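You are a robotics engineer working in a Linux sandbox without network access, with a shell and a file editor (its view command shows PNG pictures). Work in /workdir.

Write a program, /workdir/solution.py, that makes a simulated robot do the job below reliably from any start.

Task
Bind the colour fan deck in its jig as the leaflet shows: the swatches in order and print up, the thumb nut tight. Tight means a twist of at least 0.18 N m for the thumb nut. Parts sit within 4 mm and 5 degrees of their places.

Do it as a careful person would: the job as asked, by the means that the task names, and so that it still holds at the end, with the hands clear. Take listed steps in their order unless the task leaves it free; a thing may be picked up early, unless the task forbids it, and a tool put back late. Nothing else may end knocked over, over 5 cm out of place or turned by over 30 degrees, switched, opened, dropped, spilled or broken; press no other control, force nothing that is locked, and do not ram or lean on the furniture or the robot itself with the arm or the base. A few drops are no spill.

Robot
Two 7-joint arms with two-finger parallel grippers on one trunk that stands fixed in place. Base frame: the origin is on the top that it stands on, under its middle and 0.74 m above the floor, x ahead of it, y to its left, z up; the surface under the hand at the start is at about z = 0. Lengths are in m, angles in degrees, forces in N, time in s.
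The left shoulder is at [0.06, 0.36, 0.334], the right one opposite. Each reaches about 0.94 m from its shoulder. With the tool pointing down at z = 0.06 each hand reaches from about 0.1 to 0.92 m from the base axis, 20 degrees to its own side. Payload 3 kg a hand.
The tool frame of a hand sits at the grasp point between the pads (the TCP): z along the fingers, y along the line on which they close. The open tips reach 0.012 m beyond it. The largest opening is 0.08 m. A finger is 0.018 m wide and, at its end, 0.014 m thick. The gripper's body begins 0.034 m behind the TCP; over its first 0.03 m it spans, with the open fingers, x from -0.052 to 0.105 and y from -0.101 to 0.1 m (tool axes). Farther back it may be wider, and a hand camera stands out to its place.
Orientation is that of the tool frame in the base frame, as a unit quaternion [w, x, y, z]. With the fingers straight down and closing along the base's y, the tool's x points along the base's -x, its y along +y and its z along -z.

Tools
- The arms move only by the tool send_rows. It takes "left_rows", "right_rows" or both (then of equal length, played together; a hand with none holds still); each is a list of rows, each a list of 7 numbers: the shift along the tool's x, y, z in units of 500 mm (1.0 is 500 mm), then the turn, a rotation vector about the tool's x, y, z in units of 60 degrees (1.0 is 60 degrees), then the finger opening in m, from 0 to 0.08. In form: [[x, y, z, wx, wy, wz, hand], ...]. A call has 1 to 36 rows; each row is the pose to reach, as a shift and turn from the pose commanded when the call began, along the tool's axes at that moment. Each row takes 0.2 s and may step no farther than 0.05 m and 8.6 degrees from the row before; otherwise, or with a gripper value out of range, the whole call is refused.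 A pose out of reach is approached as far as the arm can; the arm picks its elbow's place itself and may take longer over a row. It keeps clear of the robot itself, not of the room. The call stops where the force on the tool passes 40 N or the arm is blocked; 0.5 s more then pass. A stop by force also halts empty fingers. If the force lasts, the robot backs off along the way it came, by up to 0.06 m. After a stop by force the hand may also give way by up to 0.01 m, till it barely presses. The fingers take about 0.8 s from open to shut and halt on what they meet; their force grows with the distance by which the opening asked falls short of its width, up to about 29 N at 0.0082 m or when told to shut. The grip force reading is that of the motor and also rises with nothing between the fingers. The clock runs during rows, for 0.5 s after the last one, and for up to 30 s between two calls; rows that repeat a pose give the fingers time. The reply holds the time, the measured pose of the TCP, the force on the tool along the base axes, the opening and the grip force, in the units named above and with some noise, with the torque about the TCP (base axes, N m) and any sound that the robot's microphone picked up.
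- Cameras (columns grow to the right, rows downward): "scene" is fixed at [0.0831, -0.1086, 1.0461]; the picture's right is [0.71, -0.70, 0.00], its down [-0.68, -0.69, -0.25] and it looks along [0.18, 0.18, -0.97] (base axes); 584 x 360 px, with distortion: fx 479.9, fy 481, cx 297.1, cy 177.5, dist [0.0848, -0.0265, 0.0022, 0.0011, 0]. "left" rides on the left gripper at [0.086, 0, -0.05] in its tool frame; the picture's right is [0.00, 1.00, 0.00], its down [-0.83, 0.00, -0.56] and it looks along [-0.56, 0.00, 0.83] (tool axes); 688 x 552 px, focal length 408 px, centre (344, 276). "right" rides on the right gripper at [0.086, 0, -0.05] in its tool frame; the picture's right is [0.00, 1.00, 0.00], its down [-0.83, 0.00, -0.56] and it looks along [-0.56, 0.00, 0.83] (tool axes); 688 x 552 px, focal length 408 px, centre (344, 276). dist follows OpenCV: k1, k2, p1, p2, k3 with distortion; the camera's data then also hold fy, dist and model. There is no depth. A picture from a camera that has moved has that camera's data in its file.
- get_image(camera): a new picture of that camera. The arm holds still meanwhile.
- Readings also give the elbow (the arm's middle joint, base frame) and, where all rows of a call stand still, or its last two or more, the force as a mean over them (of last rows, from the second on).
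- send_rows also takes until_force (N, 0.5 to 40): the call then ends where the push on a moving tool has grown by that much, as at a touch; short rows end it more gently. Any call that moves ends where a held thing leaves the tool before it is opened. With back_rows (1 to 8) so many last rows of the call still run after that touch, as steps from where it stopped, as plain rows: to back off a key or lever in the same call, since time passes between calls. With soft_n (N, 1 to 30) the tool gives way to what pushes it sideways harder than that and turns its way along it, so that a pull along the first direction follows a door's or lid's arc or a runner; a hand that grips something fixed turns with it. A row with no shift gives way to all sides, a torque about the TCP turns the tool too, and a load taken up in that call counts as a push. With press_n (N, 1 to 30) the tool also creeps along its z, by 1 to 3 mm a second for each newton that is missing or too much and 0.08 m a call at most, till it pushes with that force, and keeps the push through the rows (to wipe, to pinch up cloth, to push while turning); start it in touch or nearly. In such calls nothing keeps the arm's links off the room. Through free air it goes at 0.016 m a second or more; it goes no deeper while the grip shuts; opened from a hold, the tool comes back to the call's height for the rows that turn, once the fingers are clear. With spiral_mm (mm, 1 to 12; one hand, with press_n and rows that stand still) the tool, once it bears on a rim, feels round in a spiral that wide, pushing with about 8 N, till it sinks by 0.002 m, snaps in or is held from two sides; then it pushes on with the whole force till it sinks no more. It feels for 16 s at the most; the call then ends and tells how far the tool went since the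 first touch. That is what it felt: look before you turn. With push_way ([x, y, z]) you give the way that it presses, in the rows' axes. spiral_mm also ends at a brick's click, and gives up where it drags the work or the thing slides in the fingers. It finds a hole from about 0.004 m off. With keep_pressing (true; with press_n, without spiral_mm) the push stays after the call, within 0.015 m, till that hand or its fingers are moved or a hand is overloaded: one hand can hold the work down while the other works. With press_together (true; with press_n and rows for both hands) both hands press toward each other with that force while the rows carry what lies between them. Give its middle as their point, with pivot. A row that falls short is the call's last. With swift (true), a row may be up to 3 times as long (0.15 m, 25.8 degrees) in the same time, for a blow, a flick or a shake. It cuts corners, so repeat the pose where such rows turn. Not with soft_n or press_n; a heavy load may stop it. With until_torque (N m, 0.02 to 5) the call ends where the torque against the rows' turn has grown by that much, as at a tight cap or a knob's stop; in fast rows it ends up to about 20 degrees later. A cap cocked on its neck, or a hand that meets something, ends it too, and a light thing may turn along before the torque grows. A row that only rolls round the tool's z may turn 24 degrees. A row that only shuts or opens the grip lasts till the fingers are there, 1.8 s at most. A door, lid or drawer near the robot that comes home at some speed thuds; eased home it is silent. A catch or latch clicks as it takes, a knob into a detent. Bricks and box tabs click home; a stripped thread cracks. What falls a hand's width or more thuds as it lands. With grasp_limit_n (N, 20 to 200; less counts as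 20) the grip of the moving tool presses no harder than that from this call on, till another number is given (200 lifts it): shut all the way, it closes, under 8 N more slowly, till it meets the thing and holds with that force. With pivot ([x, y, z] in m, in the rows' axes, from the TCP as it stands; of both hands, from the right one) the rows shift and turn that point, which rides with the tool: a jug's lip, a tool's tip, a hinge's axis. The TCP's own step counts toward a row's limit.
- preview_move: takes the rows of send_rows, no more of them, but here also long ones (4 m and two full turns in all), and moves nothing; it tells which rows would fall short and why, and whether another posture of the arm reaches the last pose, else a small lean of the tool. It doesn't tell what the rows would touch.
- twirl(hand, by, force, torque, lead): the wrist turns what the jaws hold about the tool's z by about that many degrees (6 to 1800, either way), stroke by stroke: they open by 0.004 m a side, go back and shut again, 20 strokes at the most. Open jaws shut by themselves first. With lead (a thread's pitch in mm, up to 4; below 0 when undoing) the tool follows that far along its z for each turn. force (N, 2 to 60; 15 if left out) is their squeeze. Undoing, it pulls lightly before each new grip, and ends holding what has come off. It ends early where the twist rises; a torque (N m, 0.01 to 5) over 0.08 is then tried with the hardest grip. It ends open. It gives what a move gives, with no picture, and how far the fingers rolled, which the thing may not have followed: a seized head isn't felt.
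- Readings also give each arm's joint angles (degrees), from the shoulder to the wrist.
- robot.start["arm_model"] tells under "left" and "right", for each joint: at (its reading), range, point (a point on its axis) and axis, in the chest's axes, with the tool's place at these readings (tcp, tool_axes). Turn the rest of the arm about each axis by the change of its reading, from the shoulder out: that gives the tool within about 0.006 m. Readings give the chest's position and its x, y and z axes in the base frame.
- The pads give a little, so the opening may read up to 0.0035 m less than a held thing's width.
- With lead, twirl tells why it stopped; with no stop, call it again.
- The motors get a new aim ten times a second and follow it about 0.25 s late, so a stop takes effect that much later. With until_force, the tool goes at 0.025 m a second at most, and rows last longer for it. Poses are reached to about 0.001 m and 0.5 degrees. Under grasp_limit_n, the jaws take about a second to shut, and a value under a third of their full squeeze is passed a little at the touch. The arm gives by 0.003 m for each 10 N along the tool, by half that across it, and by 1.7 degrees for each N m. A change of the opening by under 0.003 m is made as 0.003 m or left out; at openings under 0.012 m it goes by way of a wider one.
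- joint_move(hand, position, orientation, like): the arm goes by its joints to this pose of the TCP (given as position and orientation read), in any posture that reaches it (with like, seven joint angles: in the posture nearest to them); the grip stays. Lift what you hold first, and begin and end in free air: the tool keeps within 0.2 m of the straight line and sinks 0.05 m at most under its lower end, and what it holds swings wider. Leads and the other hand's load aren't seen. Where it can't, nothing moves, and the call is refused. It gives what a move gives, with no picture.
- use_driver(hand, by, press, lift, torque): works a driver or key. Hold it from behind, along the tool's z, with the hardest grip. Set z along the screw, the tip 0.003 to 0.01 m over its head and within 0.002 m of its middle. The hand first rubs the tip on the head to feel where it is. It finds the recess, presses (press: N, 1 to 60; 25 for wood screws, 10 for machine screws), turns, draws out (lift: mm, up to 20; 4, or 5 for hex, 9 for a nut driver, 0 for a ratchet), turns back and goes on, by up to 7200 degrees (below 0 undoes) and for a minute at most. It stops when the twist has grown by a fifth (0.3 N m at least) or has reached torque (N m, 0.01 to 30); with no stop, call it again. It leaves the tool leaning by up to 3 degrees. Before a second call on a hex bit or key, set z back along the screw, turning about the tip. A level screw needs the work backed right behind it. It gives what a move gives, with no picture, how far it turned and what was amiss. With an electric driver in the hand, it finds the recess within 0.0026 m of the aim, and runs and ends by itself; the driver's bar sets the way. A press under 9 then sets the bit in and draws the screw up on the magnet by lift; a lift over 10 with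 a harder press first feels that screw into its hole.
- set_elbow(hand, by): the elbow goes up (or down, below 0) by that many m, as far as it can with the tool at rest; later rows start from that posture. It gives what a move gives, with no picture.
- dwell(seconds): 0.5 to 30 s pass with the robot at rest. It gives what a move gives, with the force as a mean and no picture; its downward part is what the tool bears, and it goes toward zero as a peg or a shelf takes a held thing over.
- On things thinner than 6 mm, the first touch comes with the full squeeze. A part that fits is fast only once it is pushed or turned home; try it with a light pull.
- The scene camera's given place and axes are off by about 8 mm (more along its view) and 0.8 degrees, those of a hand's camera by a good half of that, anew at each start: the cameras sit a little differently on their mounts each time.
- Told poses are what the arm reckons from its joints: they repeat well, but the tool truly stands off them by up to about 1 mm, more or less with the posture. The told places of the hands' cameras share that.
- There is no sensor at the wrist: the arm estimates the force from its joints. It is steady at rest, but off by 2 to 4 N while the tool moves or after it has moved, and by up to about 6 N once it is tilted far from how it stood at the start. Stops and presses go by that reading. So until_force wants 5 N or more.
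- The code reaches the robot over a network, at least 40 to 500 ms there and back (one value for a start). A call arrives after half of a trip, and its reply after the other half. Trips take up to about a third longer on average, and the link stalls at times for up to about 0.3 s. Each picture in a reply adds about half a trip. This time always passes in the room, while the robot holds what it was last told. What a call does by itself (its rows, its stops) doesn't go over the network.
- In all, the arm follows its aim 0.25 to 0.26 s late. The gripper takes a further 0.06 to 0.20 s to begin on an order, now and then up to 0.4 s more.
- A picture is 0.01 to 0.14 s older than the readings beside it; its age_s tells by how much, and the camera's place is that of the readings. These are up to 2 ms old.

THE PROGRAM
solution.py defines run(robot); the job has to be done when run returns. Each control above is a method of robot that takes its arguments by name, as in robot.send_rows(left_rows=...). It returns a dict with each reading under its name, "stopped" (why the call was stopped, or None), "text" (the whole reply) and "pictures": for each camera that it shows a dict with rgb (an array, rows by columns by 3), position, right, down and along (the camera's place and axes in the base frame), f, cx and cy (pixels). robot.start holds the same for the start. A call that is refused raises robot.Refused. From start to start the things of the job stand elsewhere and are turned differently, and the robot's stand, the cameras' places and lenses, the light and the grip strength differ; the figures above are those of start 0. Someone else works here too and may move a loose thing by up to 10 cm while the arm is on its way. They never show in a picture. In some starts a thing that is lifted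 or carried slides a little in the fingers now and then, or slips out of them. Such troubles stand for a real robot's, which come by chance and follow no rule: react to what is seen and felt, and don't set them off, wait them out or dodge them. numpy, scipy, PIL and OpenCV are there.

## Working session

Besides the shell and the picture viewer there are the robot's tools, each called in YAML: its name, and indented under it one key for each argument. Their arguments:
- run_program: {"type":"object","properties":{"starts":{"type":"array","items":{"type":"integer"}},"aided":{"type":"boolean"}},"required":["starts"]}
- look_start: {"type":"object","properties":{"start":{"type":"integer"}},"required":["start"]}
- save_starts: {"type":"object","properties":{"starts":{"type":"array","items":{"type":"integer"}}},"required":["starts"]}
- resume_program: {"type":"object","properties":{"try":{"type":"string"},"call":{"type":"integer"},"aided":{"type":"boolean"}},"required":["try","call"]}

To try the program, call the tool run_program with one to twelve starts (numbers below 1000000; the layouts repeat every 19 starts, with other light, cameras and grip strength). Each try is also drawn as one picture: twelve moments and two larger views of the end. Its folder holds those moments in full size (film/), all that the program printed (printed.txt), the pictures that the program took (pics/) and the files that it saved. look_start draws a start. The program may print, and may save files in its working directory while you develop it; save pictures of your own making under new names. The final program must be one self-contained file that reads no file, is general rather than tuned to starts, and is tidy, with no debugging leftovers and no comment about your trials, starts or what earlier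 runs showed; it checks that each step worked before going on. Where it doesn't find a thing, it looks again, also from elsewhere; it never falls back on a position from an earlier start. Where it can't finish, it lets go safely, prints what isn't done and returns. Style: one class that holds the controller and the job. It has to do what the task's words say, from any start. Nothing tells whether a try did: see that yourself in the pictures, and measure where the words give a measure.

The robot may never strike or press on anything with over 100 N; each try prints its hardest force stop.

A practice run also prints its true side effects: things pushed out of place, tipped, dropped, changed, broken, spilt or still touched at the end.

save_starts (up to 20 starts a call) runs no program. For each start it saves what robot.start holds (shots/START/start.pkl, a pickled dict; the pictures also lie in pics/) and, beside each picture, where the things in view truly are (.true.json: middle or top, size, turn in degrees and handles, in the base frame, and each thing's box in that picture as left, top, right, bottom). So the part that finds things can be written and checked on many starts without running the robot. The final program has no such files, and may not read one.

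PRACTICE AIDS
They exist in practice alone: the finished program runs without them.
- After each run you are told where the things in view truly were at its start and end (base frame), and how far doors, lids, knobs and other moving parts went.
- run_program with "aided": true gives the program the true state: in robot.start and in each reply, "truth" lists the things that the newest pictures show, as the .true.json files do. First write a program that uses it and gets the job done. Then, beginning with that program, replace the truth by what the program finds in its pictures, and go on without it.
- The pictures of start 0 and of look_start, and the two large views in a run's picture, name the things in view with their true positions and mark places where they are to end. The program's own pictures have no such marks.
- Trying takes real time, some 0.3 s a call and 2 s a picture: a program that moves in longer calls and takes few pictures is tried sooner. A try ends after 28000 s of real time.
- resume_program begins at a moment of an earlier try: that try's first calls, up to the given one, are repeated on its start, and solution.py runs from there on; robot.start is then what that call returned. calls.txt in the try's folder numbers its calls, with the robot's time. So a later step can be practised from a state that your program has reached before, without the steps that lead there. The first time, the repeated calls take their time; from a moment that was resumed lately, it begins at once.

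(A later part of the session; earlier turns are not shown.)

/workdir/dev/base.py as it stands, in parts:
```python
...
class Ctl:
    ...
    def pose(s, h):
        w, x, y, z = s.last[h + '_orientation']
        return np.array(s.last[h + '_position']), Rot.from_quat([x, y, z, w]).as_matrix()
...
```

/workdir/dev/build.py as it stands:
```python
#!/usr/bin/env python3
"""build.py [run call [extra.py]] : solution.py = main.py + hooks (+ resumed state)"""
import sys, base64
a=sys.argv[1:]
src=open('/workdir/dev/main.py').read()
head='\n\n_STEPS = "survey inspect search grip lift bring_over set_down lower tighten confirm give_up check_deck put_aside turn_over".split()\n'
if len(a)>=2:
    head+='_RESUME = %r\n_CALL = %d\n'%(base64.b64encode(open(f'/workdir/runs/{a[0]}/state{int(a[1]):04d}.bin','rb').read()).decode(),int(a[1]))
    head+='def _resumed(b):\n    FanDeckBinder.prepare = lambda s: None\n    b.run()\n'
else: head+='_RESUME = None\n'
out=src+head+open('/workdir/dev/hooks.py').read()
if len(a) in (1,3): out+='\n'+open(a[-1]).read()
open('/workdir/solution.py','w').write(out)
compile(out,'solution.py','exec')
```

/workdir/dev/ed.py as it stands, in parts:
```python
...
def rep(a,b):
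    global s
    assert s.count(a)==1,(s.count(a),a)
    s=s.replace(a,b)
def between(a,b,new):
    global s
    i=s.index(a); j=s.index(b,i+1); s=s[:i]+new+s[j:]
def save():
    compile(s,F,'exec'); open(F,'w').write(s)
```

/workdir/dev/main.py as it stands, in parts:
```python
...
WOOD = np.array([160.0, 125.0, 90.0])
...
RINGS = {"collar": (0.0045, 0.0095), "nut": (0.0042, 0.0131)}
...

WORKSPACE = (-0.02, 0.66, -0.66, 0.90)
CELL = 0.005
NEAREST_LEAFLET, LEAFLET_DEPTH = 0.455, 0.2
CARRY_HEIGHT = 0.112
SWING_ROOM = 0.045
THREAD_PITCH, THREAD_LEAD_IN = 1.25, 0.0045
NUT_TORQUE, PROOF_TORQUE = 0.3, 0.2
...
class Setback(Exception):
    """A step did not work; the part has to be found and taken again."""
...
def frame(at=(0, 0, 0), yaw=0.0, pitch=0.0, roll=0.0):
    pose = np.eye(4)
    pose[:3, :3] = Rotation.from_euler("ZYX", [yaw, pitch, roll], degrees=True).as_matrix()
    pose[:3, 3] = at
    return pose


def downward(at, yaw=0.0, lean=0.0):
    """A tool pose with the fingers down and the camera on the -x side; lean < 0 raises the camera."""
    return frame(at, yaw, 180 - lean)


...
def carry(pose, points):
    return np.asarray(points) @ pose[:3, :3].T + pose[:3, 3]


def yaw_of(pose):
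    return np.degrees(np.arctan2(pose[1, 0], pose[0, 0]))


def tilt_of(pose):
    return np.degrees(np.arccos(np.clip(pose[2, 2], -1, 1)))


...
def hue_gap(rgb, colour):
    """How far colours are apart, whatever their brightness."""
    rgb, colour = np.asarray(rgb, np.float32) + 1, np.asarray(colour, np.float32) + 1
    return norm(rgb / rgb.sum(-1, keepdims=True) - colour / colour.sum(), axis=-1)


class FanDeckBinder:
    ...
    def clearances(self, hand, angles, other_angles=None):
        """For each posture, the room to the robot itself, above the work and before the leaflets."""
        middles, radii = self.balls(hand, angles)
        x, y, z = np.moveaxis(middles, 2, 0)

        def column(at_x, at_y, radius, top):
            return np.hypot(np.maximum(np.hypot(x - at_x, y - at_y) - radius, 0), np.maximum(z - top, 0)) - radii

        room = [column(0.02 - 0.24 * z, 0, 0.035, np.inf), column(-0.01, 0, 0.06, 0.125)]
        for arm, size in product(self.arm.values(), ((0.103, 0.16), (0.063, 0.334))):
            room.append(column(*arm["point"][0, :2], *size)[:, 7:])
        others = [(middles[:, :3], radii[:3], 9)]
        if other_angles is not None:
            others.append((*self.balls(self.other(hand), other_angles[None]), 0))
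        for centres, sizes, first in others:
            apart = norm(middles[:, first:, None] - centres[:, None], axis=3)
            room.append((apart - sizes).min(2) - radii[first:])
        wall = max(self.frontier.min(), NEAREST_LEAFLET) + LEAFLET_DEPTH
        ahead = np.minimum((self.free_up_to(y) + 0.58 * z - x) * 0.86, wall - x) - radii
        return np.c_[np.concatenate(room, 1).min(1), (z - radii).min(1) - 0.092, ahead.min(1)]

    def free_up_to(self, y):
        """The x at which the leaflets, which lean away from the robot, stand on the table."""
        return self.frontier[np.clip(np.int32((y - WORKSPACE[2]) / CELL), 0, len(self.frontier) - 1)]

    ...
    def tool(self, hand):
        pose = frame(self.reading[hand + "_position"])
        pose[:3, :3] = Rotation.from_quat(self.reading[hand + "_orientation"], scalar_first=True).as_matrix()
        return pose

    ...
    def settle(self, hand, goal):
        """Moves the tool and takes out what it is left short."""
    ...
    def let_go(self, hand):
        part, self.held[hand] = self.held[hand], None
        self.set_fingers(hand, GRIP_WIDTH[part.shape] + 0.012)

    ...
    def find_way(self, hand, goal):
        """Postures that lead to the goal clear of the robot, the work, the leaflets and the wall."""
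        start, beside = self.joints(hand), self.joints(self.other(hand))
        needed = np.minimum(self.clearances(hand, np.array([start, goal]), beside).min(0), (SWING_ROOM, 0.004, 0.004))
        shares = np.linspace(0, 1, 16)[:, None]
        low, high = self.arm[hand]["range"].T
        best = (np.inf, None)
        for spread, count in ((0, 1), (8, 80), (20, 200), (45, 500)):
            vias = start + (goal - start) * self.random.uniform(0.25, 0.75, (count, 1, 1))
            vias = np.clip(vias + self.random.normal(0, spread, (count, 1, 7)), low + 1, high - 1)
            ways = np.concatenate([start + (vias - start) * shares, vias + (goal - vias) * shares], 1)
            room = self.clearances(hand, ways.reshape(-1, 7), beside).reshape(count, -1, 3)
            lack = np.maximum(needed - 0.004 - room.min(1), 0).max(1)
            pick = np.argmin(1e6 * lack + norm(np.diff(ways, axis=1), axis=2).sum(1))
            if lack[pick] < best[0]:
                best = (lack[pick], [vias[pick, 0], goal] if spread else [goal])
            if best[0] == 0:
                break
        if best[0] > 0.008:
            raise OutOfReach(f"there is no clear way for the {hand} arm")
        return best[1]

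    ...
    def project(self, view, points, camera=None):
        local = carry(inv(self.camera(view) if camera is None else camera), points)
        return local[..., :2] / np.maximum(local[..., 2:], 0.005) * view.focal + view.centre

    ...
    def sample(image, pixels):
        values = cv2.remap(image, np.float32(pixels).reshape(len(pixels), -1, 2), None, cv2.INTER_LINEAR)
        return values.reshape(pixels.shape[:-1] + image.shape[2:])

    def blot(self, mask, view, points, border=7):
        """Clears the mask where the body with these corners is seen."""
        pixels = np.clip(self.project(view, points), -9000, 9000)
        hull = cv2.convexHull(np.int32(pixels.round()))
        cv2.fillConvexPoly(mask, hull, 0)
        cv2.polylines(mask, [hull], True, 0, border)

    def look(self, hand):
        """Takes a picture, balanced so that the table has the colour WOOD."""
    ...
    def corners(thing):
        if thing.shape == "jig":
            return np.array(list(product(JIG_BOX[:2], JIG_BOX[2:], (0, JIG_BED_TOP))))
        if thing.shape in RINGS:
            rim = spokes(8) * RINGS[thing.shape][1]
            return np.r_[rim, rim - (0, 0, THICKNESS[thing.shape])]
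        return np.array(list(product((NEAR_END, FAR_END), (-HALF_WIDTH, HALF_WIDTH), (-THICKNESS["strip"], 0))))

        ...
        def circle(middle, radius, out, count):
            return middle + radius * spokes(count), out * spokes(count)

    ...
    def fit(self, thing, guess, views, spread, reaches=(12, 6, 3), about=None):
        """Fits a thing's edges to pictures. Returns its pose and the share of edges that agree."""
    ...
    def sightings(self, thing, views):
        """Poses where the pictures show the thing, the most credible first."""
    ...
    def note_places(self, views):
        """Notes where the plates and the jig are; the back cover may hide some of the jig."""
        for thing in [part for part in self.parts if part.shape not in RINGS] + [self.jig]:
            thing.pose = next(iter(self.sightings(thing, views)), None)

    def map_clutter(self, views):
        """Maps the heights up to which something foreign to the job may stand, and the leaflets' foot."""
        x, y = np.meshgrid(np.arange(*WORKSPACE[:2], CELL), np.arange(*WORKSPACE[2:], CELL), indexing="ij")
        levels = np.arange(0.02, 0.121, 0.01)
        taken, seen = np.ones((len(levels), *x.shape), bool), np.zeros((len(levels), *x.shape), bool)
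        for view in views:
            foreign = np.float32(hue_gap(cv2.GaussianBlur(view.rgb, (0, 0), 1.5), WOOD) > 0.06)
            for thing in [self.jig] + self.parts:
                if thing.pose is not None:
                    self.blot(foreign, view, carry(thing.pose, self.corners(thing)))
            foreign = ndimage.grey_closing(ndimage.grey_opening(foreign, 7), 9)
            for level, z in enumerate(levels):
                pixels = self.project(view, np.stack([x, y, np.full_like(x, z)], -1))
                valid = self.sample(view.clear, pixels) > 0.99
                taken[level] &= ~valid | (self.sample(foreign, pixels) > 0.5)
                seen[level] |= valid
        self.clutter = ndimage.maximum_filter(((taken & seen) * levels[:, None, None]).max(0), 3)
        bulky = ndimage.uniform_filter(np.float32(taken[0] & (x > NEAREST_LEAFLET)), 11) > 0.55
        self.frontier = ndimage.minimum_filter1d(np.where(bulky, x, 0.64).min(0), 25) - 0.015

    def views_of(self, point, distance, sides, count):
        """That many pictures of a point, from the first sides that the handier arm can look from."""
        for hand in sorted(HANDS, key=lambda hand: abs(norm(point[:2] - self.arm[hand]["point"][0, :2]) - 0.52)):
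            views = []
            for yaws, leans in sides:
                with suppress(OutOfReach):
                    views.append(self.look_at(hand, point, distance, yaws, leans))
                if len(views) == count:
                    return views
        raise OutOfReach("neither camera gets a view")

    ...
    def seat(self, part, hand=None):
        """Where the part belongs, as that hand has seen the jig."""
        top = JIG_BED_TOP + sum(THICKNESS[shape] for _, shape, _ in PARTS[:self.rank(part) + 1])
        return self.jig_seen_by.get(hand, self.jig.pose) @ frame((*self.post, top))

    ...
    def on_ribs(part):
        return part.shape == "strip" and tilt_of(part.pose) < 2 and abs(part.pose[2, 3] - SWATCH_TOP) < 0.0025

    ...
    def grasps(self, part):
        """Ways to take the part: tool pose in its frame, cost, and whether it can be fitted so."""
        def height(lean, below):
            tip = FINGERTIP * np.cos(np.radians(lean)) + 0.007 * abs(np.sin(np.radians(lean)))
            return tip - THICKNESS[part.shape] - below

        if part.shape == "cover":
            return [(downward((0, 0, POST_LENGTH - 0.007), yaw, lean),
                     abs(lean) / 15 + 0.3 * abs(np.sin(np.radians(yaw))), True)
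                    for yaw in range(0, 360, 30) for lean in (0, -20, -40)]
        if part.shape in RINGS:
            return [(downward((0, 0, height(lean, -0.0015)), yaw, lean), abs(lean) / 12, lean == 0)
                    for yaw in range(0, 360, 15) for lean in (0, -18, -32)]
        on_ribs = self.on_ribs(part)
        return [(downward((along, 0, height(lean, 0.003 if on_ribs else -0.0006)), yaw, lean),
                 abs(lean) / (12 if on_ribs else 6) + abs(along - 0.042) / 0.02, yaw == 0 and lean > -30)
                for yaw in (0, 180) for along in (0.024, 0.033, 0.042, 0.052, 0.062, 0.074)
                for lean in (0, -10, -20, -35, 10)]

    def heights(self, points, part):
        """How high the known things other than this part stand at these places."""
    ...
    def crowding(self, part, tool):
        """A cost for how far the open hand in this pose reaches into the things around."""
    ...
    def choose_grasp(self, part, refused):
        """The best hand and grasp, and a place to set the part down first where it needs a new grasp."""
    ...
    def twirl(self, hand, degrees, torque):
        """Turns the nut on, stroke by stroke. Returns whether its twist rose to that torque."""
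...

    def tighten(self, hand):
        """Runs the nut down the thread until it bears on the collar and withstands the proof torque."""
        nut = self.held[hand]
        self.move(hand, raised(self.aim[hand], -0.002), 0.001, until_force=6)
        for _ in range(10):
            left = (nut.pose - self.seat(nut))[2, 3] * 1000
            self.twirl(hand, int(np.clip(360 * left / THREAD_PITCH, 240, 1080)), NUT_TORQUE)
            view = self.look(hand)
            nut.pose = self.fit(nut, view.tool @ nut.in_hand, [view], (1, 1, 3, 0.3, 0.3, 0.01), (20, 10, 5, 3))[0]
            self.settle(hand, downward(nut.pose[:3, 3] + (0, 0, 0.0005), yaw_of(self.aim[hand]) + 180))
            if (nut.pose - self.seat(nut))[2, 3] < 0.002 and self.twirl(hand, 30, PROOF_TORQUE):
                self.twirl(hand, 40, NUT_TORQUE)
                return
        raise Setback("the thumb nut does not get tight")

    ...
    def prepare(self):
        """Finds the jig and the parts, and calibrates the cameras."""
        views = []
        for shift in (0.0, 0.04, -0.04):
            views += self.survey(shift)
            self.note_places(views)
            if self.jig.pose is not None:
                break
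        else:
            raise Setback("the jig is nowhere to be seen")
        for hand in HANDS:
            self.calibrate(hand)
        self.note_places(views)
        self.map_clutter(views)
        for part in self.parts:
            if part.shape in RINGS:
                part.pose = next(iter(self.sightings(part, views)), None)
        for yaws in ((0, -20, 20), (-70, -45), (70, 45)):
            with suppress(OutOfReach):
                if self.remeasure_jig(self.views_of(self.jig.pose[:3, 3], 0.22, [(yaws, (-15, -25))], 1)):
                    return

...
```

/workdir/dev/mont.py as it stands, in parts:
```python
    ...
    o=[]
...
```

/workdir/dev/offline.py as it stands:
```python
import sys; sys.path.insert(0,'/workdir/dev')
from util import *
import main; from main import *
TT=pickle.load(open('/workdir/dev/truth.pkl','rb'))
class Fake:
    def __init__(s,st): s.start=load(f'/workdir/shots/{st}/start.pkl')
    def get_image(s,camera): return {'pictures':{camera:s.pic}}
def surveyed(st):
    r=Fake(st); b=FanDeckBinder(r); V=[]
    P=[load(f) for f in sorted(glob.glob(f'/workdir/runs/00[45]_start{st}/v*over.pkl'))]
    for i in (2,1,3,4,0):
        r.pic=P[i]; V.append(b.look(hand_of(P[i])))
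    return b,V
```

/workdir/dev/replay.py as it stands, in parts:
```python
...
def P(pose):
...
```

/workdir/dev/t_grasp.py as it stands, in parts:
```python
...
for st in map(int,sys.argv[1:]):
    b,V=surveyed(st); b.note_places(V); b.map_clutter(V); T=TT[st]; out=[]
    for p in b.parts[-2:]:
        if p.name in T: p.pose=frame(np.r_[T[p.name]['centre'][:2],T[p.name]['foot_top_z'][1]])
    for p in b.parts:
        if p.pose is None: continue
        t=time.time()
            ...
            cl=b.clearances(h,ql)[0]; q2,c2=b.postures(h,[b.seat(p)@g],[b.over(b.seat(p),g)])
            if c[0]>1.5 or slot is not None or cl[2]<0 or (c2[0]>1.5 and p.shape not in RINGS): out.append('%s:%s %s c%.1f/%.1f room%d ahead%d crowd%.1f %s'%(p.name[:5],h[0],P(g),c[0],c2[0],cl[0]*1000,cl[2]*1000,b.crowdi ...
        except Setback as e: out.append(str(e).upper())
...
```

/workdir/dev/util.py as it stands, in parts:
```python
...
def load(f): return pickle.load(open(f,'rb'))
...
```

```bash
cd /workdir/dev; cat > /tmp/e.py <<'E'
from ed import *
rep('''        wall = max(self.frontier.min(), NEAREST_LEAFLET) + LEAFLET_DEPTH
        ahead = np.minimum((self.free_up_to(y) + 0.58 * z - x) * 0.86, wall - x) - radii
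''','''        wall = max(self.frontier.min(), NEAREST_LEAFLET) + LEAFLET_DEPTH
        aside = np.arange(-6, 7) * 0.015
        front = (self.free_up_to(y[..., None] + aside) + (0.58 * z - x)[..., None]) * 0.86
        front = np.hypot(np.maximum(front, 0), aside).min(2) + np.minimum(front[..., 6], 0)
        ahead = np.minimum(front, wall - x) - radii
''')
rep("np.where(bulky, x, 0.64).min(0), 25) - 0.015","np.where(bulky, x, 0.68).min(0), 7) - 0.015")
rep('''abs(lean) / 12, lean == 0)
                    for yaw in range(0, 360, 15) for lean in (0, -18, -32)]''','''abs(lean) / 8, lean > -30)
                    for yaw in range(0, 360, 15) for lean in (0, 10, -18, -35)]''')
rep('''        self.map_clutter(views)
        for part in self.parts:
            if part.shape in RINGS:
                part.pose = next(iter(self.sightings(part, views)), None)
''','''        self.map_clutter(views)
        for part in self.parts:
            if part.shape in RINGS:
                part.pose = next(iter(self.sightings(part, views)), None)
        self.map_clutter(views)
''')
between('''        for _ in range(10):
            left = (nut.pose''','''        raise Setback("the thumb nut does not get tight")''','''        if tilt_of(self.aim[hand]) < 178:
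            self.let_go(hand)
            self.centre_on(hand, nut)
        for _ in range(10):
            left = (nut.pose - self.seat(nut))[2, 3] * 1000
            self.twirl(hand, int(np.clip(360 * left / THREAD_PITCH, 240, 1080)), NUT_TORQUE)
            self.centre_on(hand, nut)
            if (nut.pose - self.seat(nut))[2, 3] < 0.002 and self.twirl(hand, 30, PROOF_TORQUE):
                self.twirl(hand, 40, NUT_TORQUE)
                return
''')
rep('''    def tighten(self, hand):''','''    def centre_on(self, hand, nut):
        """Sets the open hand upright around the nut on the post."""
        view = self.look(hand)
        guess = frame((view.tool @ nut.in_hand)[:3, 3])
        nut.pose = self.fit(nut, guess, [view], (1, 1, 3, 0.3, 0.3, 0.01), (20, 10, 5, 3))[0]
        self.settle(hand, downward(nut.pose[:3, 3] + (0, 0, 0.0005), yaw_of(self.aim[hand]) + 180))
        nut.in_hand = inv(self.aim[hand]) @ nut.pose

    def tighten(self, hand):''')
save()
E
cat ed.py; python3 /tmp/e.py 2>&1 | tail -3 || true; cp /tmp/e.py ./e_tmp.py; python3 e_tmp.py; grep -n "def tighten" -A 22 main.py
```

```text
F='/workdir/dev/main.py'
s=open(F).read()
def rep(a,b):
    global s
    assert s.count(a)==1,(s.count(a),a)
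    s=s.replace(a,b)
def between(a,b,new):
    global s
    i=s.index(a); j=s.index(b,i+1); s=s[:i]+new+s[j:]
def save():
    compile(s,F,'exec'); open(F,'w').write(s)
  File "/tmp/e.py", line 1, in <module>
    from ed import *
ModuleNotFoundError: No module named 'ed'
1252:    def tighten(self, hand):
1253-        """Runs the nut down the thread until it bears on the collar and withstands the proof torque."""
1254-        nut = self.held[hand]
1255-        self.move(hand, raised(self.aim[hand], -0.002), 0.001, until_force=6)
1256-        if tilt_of(self.aim[hand]) < 178:
1257-            self.let_go(hand)
1258-            self.centre_on(hand, nut)
1259-        for _ in range(10):
1260-            left = (nut.pose - self.seat(nut))[2, 3] * 1000
1261-            self.twirl(hand, int(np.clip(360 * left / THREAD_PITCH, 240, 1080)), NUT_TORQUE)
1262-            self.centre_on(hand, nut)
1263-            if (nut.pose - self.seat(nut))[2, 3] < 0.002 and self.twirl(hand, 30, PROOF_TORQUE):
1264-                self.twirl(hand, 40, NUT_TORQUE)
1265-                return
1266-        raise Setback("the thumb nut does not get tight")
1267-
1268-    def confirm(self, hand, part):
1269-        """Draws the hand back and looks whether the part lies in its place."""
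1270-        self.move(hand, raised(self.aim[hand], 0.135 - self.aim[hand][2, 3]), 0.02, rest=2)
1271-        views = [self.look(hand)]
1272-        if part.shape == "cover":
1273-            views.append(self.look_at(hand, self.jig.pose[:3, 3], 0.21, (0, -20, 20), (-15,)))
1274-        part.pose, part.done = self.seat(part, hand), True
```

```bash
cd /workdir/dev; rm e_tmp.py; python3 - <<'E'
s=open('t_grasp.py').read()
s=s.replace("    for p in b.parts:\n        if p.pose is None","    b.map_clutter(V)\n    for p in b.parts:\n        if p.pose is None")
s=s.replace("or cl[2]<0 or","or cl[2]<0 or b.crowding(p,p.pose@g)>2 or")
open('t_grasp.py','w').write(s)
E
(OMP_NUM_THREADS=1 python3 t_grasp.py 17 1 4 10 14 0 2 3 5 6 > /tmp/g1.txt 2>&1 &) ; OMP_NUM_THREADS=1 python3 t_grasp.py 7 8 9 11 12 13 15 16 18 > /tmp/g2.txt 2>&1; sleep 40; cat /tmp/g1.txt /tmp/g2.txt
```

```text
17 red s:l [52.0 0.0 5.0 | 180.0 0.0 180.0] c0.3/0.0 room25 ahead164 crowd5.6 
   thumb:r [0.0 0.0 1.5 | 180.0 10.0 180.0] c2.0/2.8 room213 ahead-15 crowd6.4 
1 blue :l [74.0 0.0 6.7 | 180.0 -20.0 180.0] c2.9/0.2 room0 ahead155 crowd2.3 
   red s:l [42.0 0.0 6.0 | 180.0 10.0 180.0] c0.5/0.2 room20 ahead150 crowd17.0 
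4 red s:l [42.0 0.0 5.0 | 180.0 0.0 180.0] c0.1/0.0 room45 ahead185 crowd5.7 
   thumb:r [0.0 0.0 0.5 | -90.0 0.0 180.0] c1.0/0.0 room205 ahead1 crowd22.1 
10 back :l [0.0 0.0 50.0 | 180.0 -40.0 180.0] c5.5/0.3 room-8 ahead253 crowd25.0 
   red s:l [42.0 0.0 5.0 | 180.0 0.0 180.0] c0.7/0.0 room23 ahead177 crowd5.4 
   space:l [0.0 0.0 4.5 | 180.0 0.0 180.0] c0.0/0.0 room213 ahead22 crowd6.9 
   thumb:r [0.0 0.0 1.5 | -120.0 10.0 -180.0] c0.6/2.7 room218 ahead9 crowd3.1 
14 blue :l [42.0 0.0 5.0 | 180.0 0.0 180.0] c0.0/0.0 room41 ahead257 crowd2.1 
   red s:l [42.0 0.0 5.0 | 180.0 0.0 180.0] c0.1/0.0 room46 ahead215 crowd5.2 
   thumb:l [0.0 0.0 0.5 | 180.0 0.0 180.0] c0.0/0.0 room211 ahead40 crowd5.3 
0 red s:l [42.0 0.0 5.0 | 180.0 0.0 180.0] c0.1/0.0 room73 ahead147 crowd5.7 
2 teal :l [42.0 0.0 6.7 | 180.0 -20.0 180.0] c2.3/1.2 room96 ahead236 crowd0.0 
   yello:l [74.0 0.0 6.7 | 180.0 -20.0 180.0] c1.8/0.2 room72 ahead171 crowd0.0 
   red s:r [42.0 0.0 5.0 | 180.0 0.0 180.0] c0.0/0.0 room153 ahead156 crowd3.2 
3 red s:l [24.0 0.0 5.0 | 180.0 0.0 180.0] c0.0/0.0 room53 ahead148 crowd6.1 
   space:l [0.0 0.0 4.5 | 180.0 0.0 180.0] c0.0/0.0 room212 ahead40 crowd4.8 
5 red s:l [74.0 0.0 5.0 | 180.0 0.0 180.0] c1.0/0.0 room17 ahead187 crowd16.4 
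   space:l [0.0 0.0 4.5 | 150.0 0.0 180.0] c0.1/0.0 room207 ahead15 crowd4.9 
6 red s:l [42.0 0.0 5.0 | 180.0 0.0 180.0] c0.1/0.0 room89 ahead184 crowd4.2 
   space:r [0.0 0.0 5.5 | 180.0 10.0 180.0] c0.2/0.3 room211 ahead22 crowd28.3 
   thumb:l [0.0 0.0 1.5 | 90.0 10.0 180.0] c0.1/0.3 room21 ahead296 crowd36.3 
7 red s:l [42.0 0.0 5.0 | 180.0 0.0 180.0] c0.1/0.0 room51 ahead171 crowd5.4 
   thumb:l [0.0 0.0 1.5 | 75.0 10.0 180.0] c4.1/0.2 room-5 ahead269 crowd46.3 
8 red s:l [42.0 0.0 5.0 | 180.0 0.0 180.0] c0.1/0.4 room95 ahead149 crowd3.9 
   space:r [0.0 0.0 5.5 | -120.0 10.0 -180.0] c1.6/0.1 room7 ahead328 crowd2.7 
9 back :l [0.0 0.0 50.0 | -150.0 -40.0 -180.0] c5.6/0.5 room-8 ahead288 crowd31.9 
   red s:l [62.0 0.0 5.0 | 180.0 0.0 180.0] c0.6/0.0 room21 ahead203 crowd5.5 
11 red s:l [62.0 0.0 5.0 | 180.0 0.0 180.0] c0.3/0.0 room19 ahead203 crowd5.7 
   space:l [0.0 0.0 4.5 | 165.0 0.0 180.0] c0.1/0.0 room204 ahead15 crowd3.5 
   thumb:l [0.0 0.0 0.5 | -165.0 0.0 -180.0] c0.0/0.0 room215 ahead48 crowd3.4 
12 red s:l [42.0 0.0 5.0 | 180.0 0.0 180.0] c0.1/0.0 room25 ahead183 crowd5.7 
13 red s:l [42.0 0.0 5.0 | 180.0 0.0 180.0] c0.1/0.0 room25 ahead195 crowd4.6 
   thumb:r [0.0 0.0 2.1 | -0.0 -18.0 180.0] c1.9/0.6 room182 ahead-9 crowd20.1 
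15 blue :l [42.0 0.0 5.0 | 180.0 0.0 180.0] c0.0/0.0 room32 ahead339 crowd4.1 
   red s:l [24.0 0.0 6.8 | -0.0 -35.0 180.0] c2.0/0.9 room5 ahead295 crowd30.9 SLOT
   space:l [0.0 0.0 4.5 | 165.0 0.0 180.0] c0.0/0.0 room181 ahead39 crowd3.5 
16 red s:l [52.0 0.0 5.0 | 180.0 0.0 180.0] c0.8/0.0 room20 ahead211 crowd5.7 
   space:l [0.0 0.0 4.5 | -165.0 0.0 -180.0] c0.0/0.0 room216 ahead37 crowd5.4 
   thumb:r [0.0 0.0 2.1 | -105.0 -18.0 -180.0] c0.6/0.2 room138 ahead90 crowd2.3 
18 teal :r [24.0 0.0 6.0 | 180.0 10.0 180.0] c0.2/0.5 room20 ahead187 crowd2.6 
   red s:l [42.0 0.0 5.0 | 180.0 0.0 180.0] c0.1/0.0 room47 ahead220 crowd6.1 
```

```bash
cd /workdir/dev; cat > t_crowd.py <<'E'
from replay import *
from offline import *
import os
def prep(st):
    f=f'/tmp/prep{st}.pkl'
    b,V=surveyed(st)
    if os.path.exists(f):
        ps=pickle.load(open(f,'rb'))
        for p,q in zip(b.parts+[b.jig],ps): p.pose=q
    else:
        b.note_places(V); T=TT[st]
        for p in b.parts[-2:]:
            if p.name in T: p.pose=frame(np.r_[T[p.name]['centre'][:2],T[p.name]['foot_top_z'][1]])
        pickle.dump([p.pose for p in b.parts+[b.jig]],open(f,'wb'))
    b.map_clutter(V); return b,V
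if __name__=='__main__':
  ims=[]
  for a in sys.argv[1:]:
    st,k=map(int,a.split(':')); b,V=prep(st)
    for p in b.parts[:k]: 
        if b.on_ribs(p): b.slots.append(p.pose)
        p.pose=b.seat(p); p.done=True
    p=b.parts[k]; h,g,slot=b.choose_grasp(p,[]); tool=p.pose@g
    c=tool[:3,3]; x,y=np.meshgrid(np.arange(-.15,.15,.001)+c[0],np.arange(-.15,.15,.001)+c[1],indexing='ij')
    H=b.heights(np.c_[x.ravel(),y.ravel(),0*x.ravel()],p).reshape(x.shape)
    im=cv2.cvtColor(np.uint8(np.clip(H/0.12,0,1)*255),cv2.COLOR_GRAY2BGR)
    old=b.heights
    def spy(points,part):
        hh=old(points,part)
        for q,t in zip(points,hh): cv2.circle(im,(int((q[1]-c[1]+.15)*1000),int((q[0]-c[0]+.15)*1000)),1,(0,0,255) if t>q[2] else (0,200,0),-1)
        return hh
    b.heights=spy; print(a,p.name,h,P(tool),'%.1f'%b.crowding(p,tool)); ims.append(im[::-1,::-1])
  while len(ims)%4: ims.append(ims[0]*0)
  cv2.imwrite('/tmp/a.png',np.vstack([np.hstack(ims[i:i+4]) for i in range(0,len(ims),4)]))
E
python3 t_crowd.py 0:7 1:7 14:11 6:10 6:11 7:11 13:11 4:11
```

```text
0:7 red swatch left [311.6 -300.1 23.0 | 6.2 0.0 -180.0] 5.7
1:7 red swatch left [219.4 -398.0 24.0 | -1.3 10.0 -180.0] 17.0
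14:11 thumb nut left [475.0 -34.0 13.5 | 180.0 0.0 180.0] 5.3
6:10 spacer collar right [512.0 0.0 14.5 | 180.0 10.0 180.0] 28.3
6:11 thumb nut left [138.0 -215.0 14.5 | 90.0 10.0 180.0] 36.3
7:11 thumb nut left [157.0 -261.0 14.5 | 75.0 10.0 180.0] 46.3
13:11 thumb nut right [501.0 2.0 15.1 | -0.0 -18.0 180.0] 20.1
4:11 thumb nut right [544.0 -266.0 13.5 | -90.0 0.0 180.0] 22.1
```

View /tmp/a.png

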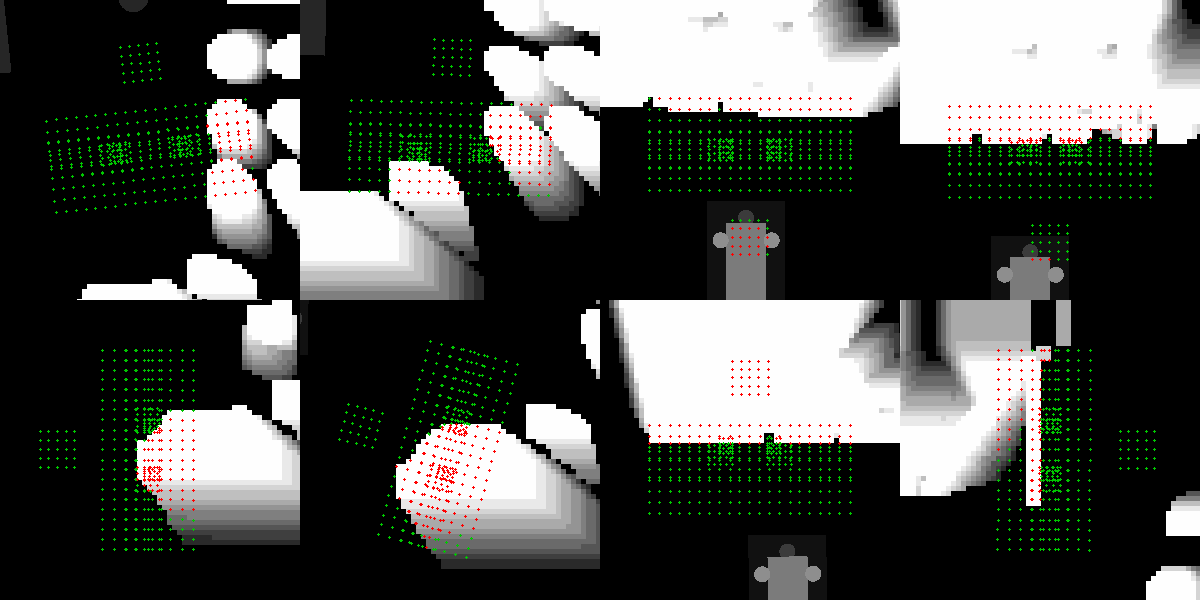

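```bash
cd /workdir/dev; python3 - <<'E'
from ed import *
between('''    def map_clutter(self, views):''','''    def views_of(''','''    def map_clutter(self, views):
        """Maps where something foreign to the job stands, and the foot of the leaflets."""
        x, y = np.meshgrid(np.arange(*WORKSPACE[:2], CELL), np.arange(*WORKSPACE[2:], CELL), indexing="ij")
        taken, seen = np.ones(x.shape, bool), np.zeros(x.shape, bool)
        for view in views:
            foreign = np.float32(hue_gap(cv2.GaussianBlur(view.rgb, (0, 0), 1.5), WOOD) > 0.06)
            for thing in [self.jig] + self.parts:
                if thing.pose is not None:
                    self.blot(foreign, view, carry(thing.pose, self.corners(thing)))
            foreign = ndimage.grey_closing(ndimage.grey_opening(foreign, 7), 9)
            for z in (0.005, 0.025):
                pixels = self.project(view, np.stack([x, y, np.full_like(x, z)], -1))
                valid = self.sample(view.clear, pixels) > 0.99
                taken &= ~valid | (self.sample(foreign, pixels) > 0.5)
                seen |= valid
        bulky = ndimage.uniform_filter(np.float32(taken & (x > NEAREST_LEAFLET)), 11) > 0.5
        self.frontier = ndimage.minimum_filter1d(np.where(bulky, x, 0.68).min(0), 7) - 0.01
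        self.clutter = np.where(x < self.frontier, CLUTTER_TOP * ndimage.maximum_filter(taken & seen, 3),
                                (x - self.frontier) / LEAFLET_SLOPE)

''')
rep("(0.58 * z - x)","(LEAFLET_SLOPE * z - x)")
rep("NEAREST_LEAFLET, LEAFLET_DEPTH = 0.455, 0.2","NEAREST_LEAFLET, LEAFLET_DEPTH, LEAFLET_SLOPE = 0.455, 0.2, 0.58\nCLUTTER_TOP = 0.055")
save()
E
cat > t_front.py <<'E'
from t_crowd import *
for st in range(19):
    b,V=prep(st); L=TT[st]['leaflet']; c=np.array(L['centre']); a=np.radians(L['yaw']+90)
    out=[]
    for s in (-0.25,-0.23,-0.21,-0.15,0,0.15,0.21,0.23,0.25):
        p=c[:2]+np.array([[np.cos(a),-np.sin(a)],[np.sin(a),np.cos(a)]])@(-0.0965,s)
        out.append(int(1000*(b.free_up_to(p[1])-p[0])))
    print(st,out,'min %.3f'%b.frontier.min())
E
python3 t_front.py;  python3 t_crowd.py 0:7 1:7 14:11 6:10 6:11 7:11 13:11 4:11 17:11 10:0 15:7 9:0
```

```text
0 [132, 132, 2, 6, -6, 0, 4, 79, 89] min 0.445
1 [204, 124, 0, 3, 0, 2, 6, 16, 196] min 0.445
2 [136, 137, 8, 15, -14, 0, 7, 53, 154] min 0.510
3 [143, 143, 8, 3, -1, 18, 18, 93, 143] min 0.445
4 [144, 144, 19, 5, -11, -8, -2, 77, 107] min 0.445
5 [124, 30, -3, -6, -1, -1, 0, 31, 142] min 0.445
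6 [127, 127, 72, 52, 2, 12, 12, 67, 87] min 0.445
7 [122, 122, 12, 7, -7, 2, 12, 72, 122] min 0.445
8 [177, 122, 32, 7, -7, -2, 2, 22, 117] min 0.445
9 [127, 127, 12, 7, -7, 2, 17, 87, 127] min 0.445
10 [163, 164, 0, 8, -3, 4, 12, 23, 114] min 0.445
11 [140, 140, 10, 6, -5, 2, 8, 18, 108] min 0.445
12 [159, 160, 6, 18, -6, 8, 10, 36, 117] min 0.445
13 [134, 59, 0, -1, -9, 2, 6, 26, 126] min 0.445
14 [143, 142, 16, 3, -4, 2, 4, 8, 22] min 0.445
15 [54, 26, 2, 11, -7, -2, 11, 38, 149] min 0.445
16 [120, 121, 12, 9, -10, 4, 6, 87, 138] min 0.445
17 [163, 127, 5, 6, -3, 5, 1, 70, 128] min 0.445
18 [173, 173, 18, 13, 8, 3, 8, 68, 73] min 0.445
0:7 red swatch left [311.6 -300.1 23.0 | 6.2 0.0 -180.0] 0.7
1:7 red swatch left [219.4 -398.0 24.0 | -1.3 10.0 -180.0] 0.4
14:11 thumb nut left [475.0 -34.0 13.5 | -150.0 0.0 -180.0] 0.4
6:10 spacer collar right [512.0 0.0 13.5 | 180.0 0.0 180.0] 0.5
6:11 thumb nut left [138.0 -215.0 13.5 | 60.0 0.0 180.0] 0.0
7:11 thumb nut left [157.0 -261.0 14.5 | 45.0 10.0 180.0] 0.0
13:11 thumb nut left [501.0 2.0 13.5 | 180.0 0.0 180.0] 0.3
4:11 thumb nut right [544.0 -266.0 13.5 | -120.0 0.0 -180.0] 0.4
17:11 thumb nut right [579.0 -427.0 14.5 | 180.0 10.0 180.0] 5.8
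10:0 back cover left [156.2 -272.0 68.0 | 179.3 -40.0 180.0] 0.0
15:7 red swatch left [158.6 -215.2 24.0 | -9.9 10.0 180.0] 0.0
9:0 back cover left [153.2 -266.7 68.0 | -166.1 -40.0 180.0] 0.0
```

View /tmp/a.png

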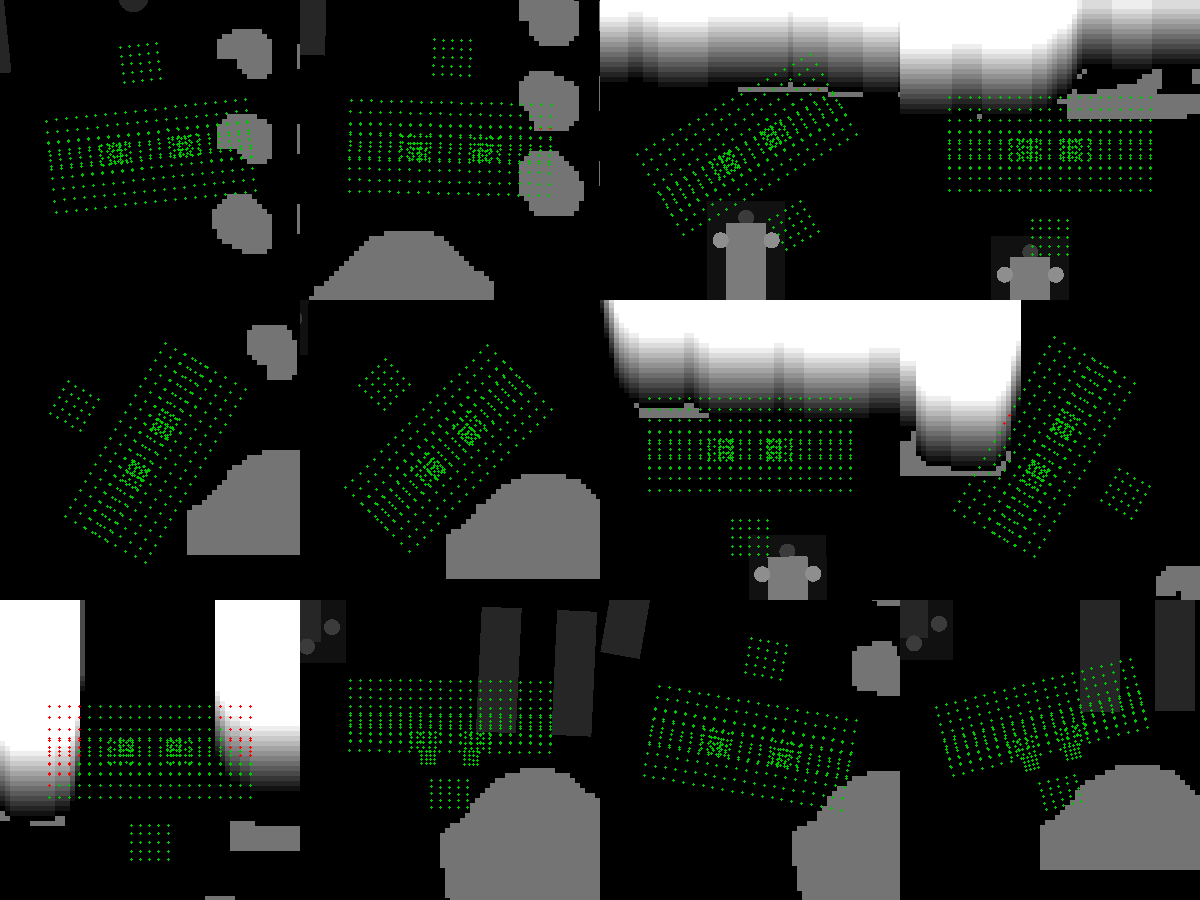

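```bash
cd /workdir/dev; python3 - <<'E'
from ed import *
rep("WORKSPACE = (-0.02, 0.66, -0.66, 0.90)","WORKSPACE = (-0.02, 0.75, -0.66, 0.90)")
rep("np.where(bulky, x, 0.68).min(0), 7) - 0.01","np.where(bulky, x, WORKSPACE[1]).min(0), 7) - 0.012")
rep("NEAREST_LEAFLET)), 11) > 0.5","NEAREST_LEAFLET)), 11) > 0.42")
save()
s=open('t_front.py').read().replace("'min %.3f'%b.frontier.min()","'wall',np.round(1000*(np.percentile(b.frontier,(90,95,100))-b.jig.pose[0,3]-0.40))")
open('t_front.py','w').write(s)
E
python3 t_front.py
```

```text
0 [145, 25, -4, -5, -13, -6, -7, 72, 82] wall [-42. -42. -42.]
1 [222, 17, -7, -8, -11, -4, 0, 9, 169] wall [ 5.  5. 55.]
2 [204, 60, -3, 3, -21, -6, 0, 21, 152] wall [6. 6. 6.]
3 [161, 141, -3, -13, -8, 11, 11, 21, 116] wall [-50. -50.  -0.]
4 [162, 142, 7, -11, -18, -15, -9, 65, 100] wall [-42. -42. -42.]
5 [122, 13, -10, -13, -8, -8, -6, 14, 210] wall [0. 5. 5.]
6 [145, 130, 65, 40, 0, 5, 5, 20, 80] wall [-54. -54. -54.]
7 [140, 130, 0, -4, -14, -9, 5, 20, 85] wall [-48. -48. -48.]
8 [190, 115, 15, 0, -14, -9, -4, 10, 100] wall [2. 2. 2.]
9 [145, 135, 5, 5, -14, -4, 10, 35, 195] wall [-39.  -5.  11.]
10 [181, 12, -6, -3, -10, -7, 5, 16, 102] wall [-39. -39.  11.]
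11 [163, 148, -1, 0, -12, -9, 1, 11, 91] wall [-44. -44. -44.]
12 [177, 18, -5, 6, -13, -3, 3, 14, 110] wall [-40. -40. -40.]
13 [147, 27, -7, -13, -16, -4, -5, 9, 89] wall [-43. -43.   7.]
14 [156, 110, 9, -8, -6, -4, -2, 6, 15] wall [-51. -51. -46.]
15 [47, 14, -4, 0, -14, -9, 0, 26, 82] wall [-50. -50. -50.]
16 [138, 129, 0, -2, -12, -7, 0, 50, 206] wall [-47. -47.   3.]
17 [176, 40, -1, -5, -10, -1, -5, 13, 196] wall [-45. -22.   5.]
18 [191, 181, 6, 6, 1, -3, -3, 61, 66] wall [1. 1. 1.]
```

```bash
cd /workdir/dev; python3 - <<'E'
from ed import *
rep("WORKSPACE = (-0.02, 0.75, -0.66, 0.90)","WORKSPACE = (-0.02, 0.69, -0.66, 0.90)")
rep("        wall = max(self.frontier.min(), NEAREST_LEAFLET) + LEAFLET_DEPTH\n","")
rep("np.minimum(front, wall - x)","np.minimum(front, WORKSPACE[1] - x)")
rep("NEAREST_LEAFLET, LEAFLET_DEPTH, LEAFLET_SLOPE = 0.455, 0.2, 0.58","NEAREST_LEAFLET, LEAFLET_SLOPE = 0.455, 0.58")
rep("(SWING_ROOM, 0.004, 0.004)","(SWING_ROOM, 0.004, 0.035)")
save()
E
python3 t_crowd.py 17:11 10:11 4:11 1:11 11:10; ./build.py
```

```text
17:11 thumb nut right [579.0 -427.0 15.1 | -105.0 -18.0 -180.0] 0.7
10:11 thumb nut right [556.0 -407.0 14.5 | -105.0 10.0 -180.0] 0.3
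4:11 thumb nut right [544.0 -266.0 14.5 | -120.0 10.0 -180.0] 0.0
1:11 thumb nut right [483.0 -401.0 14.5 | -90.0 10.0 180.0] 0.0
11:10 spacer collar left [545.0 229.0 13.5 | -30.0 0.0 180.0] 0.7
```

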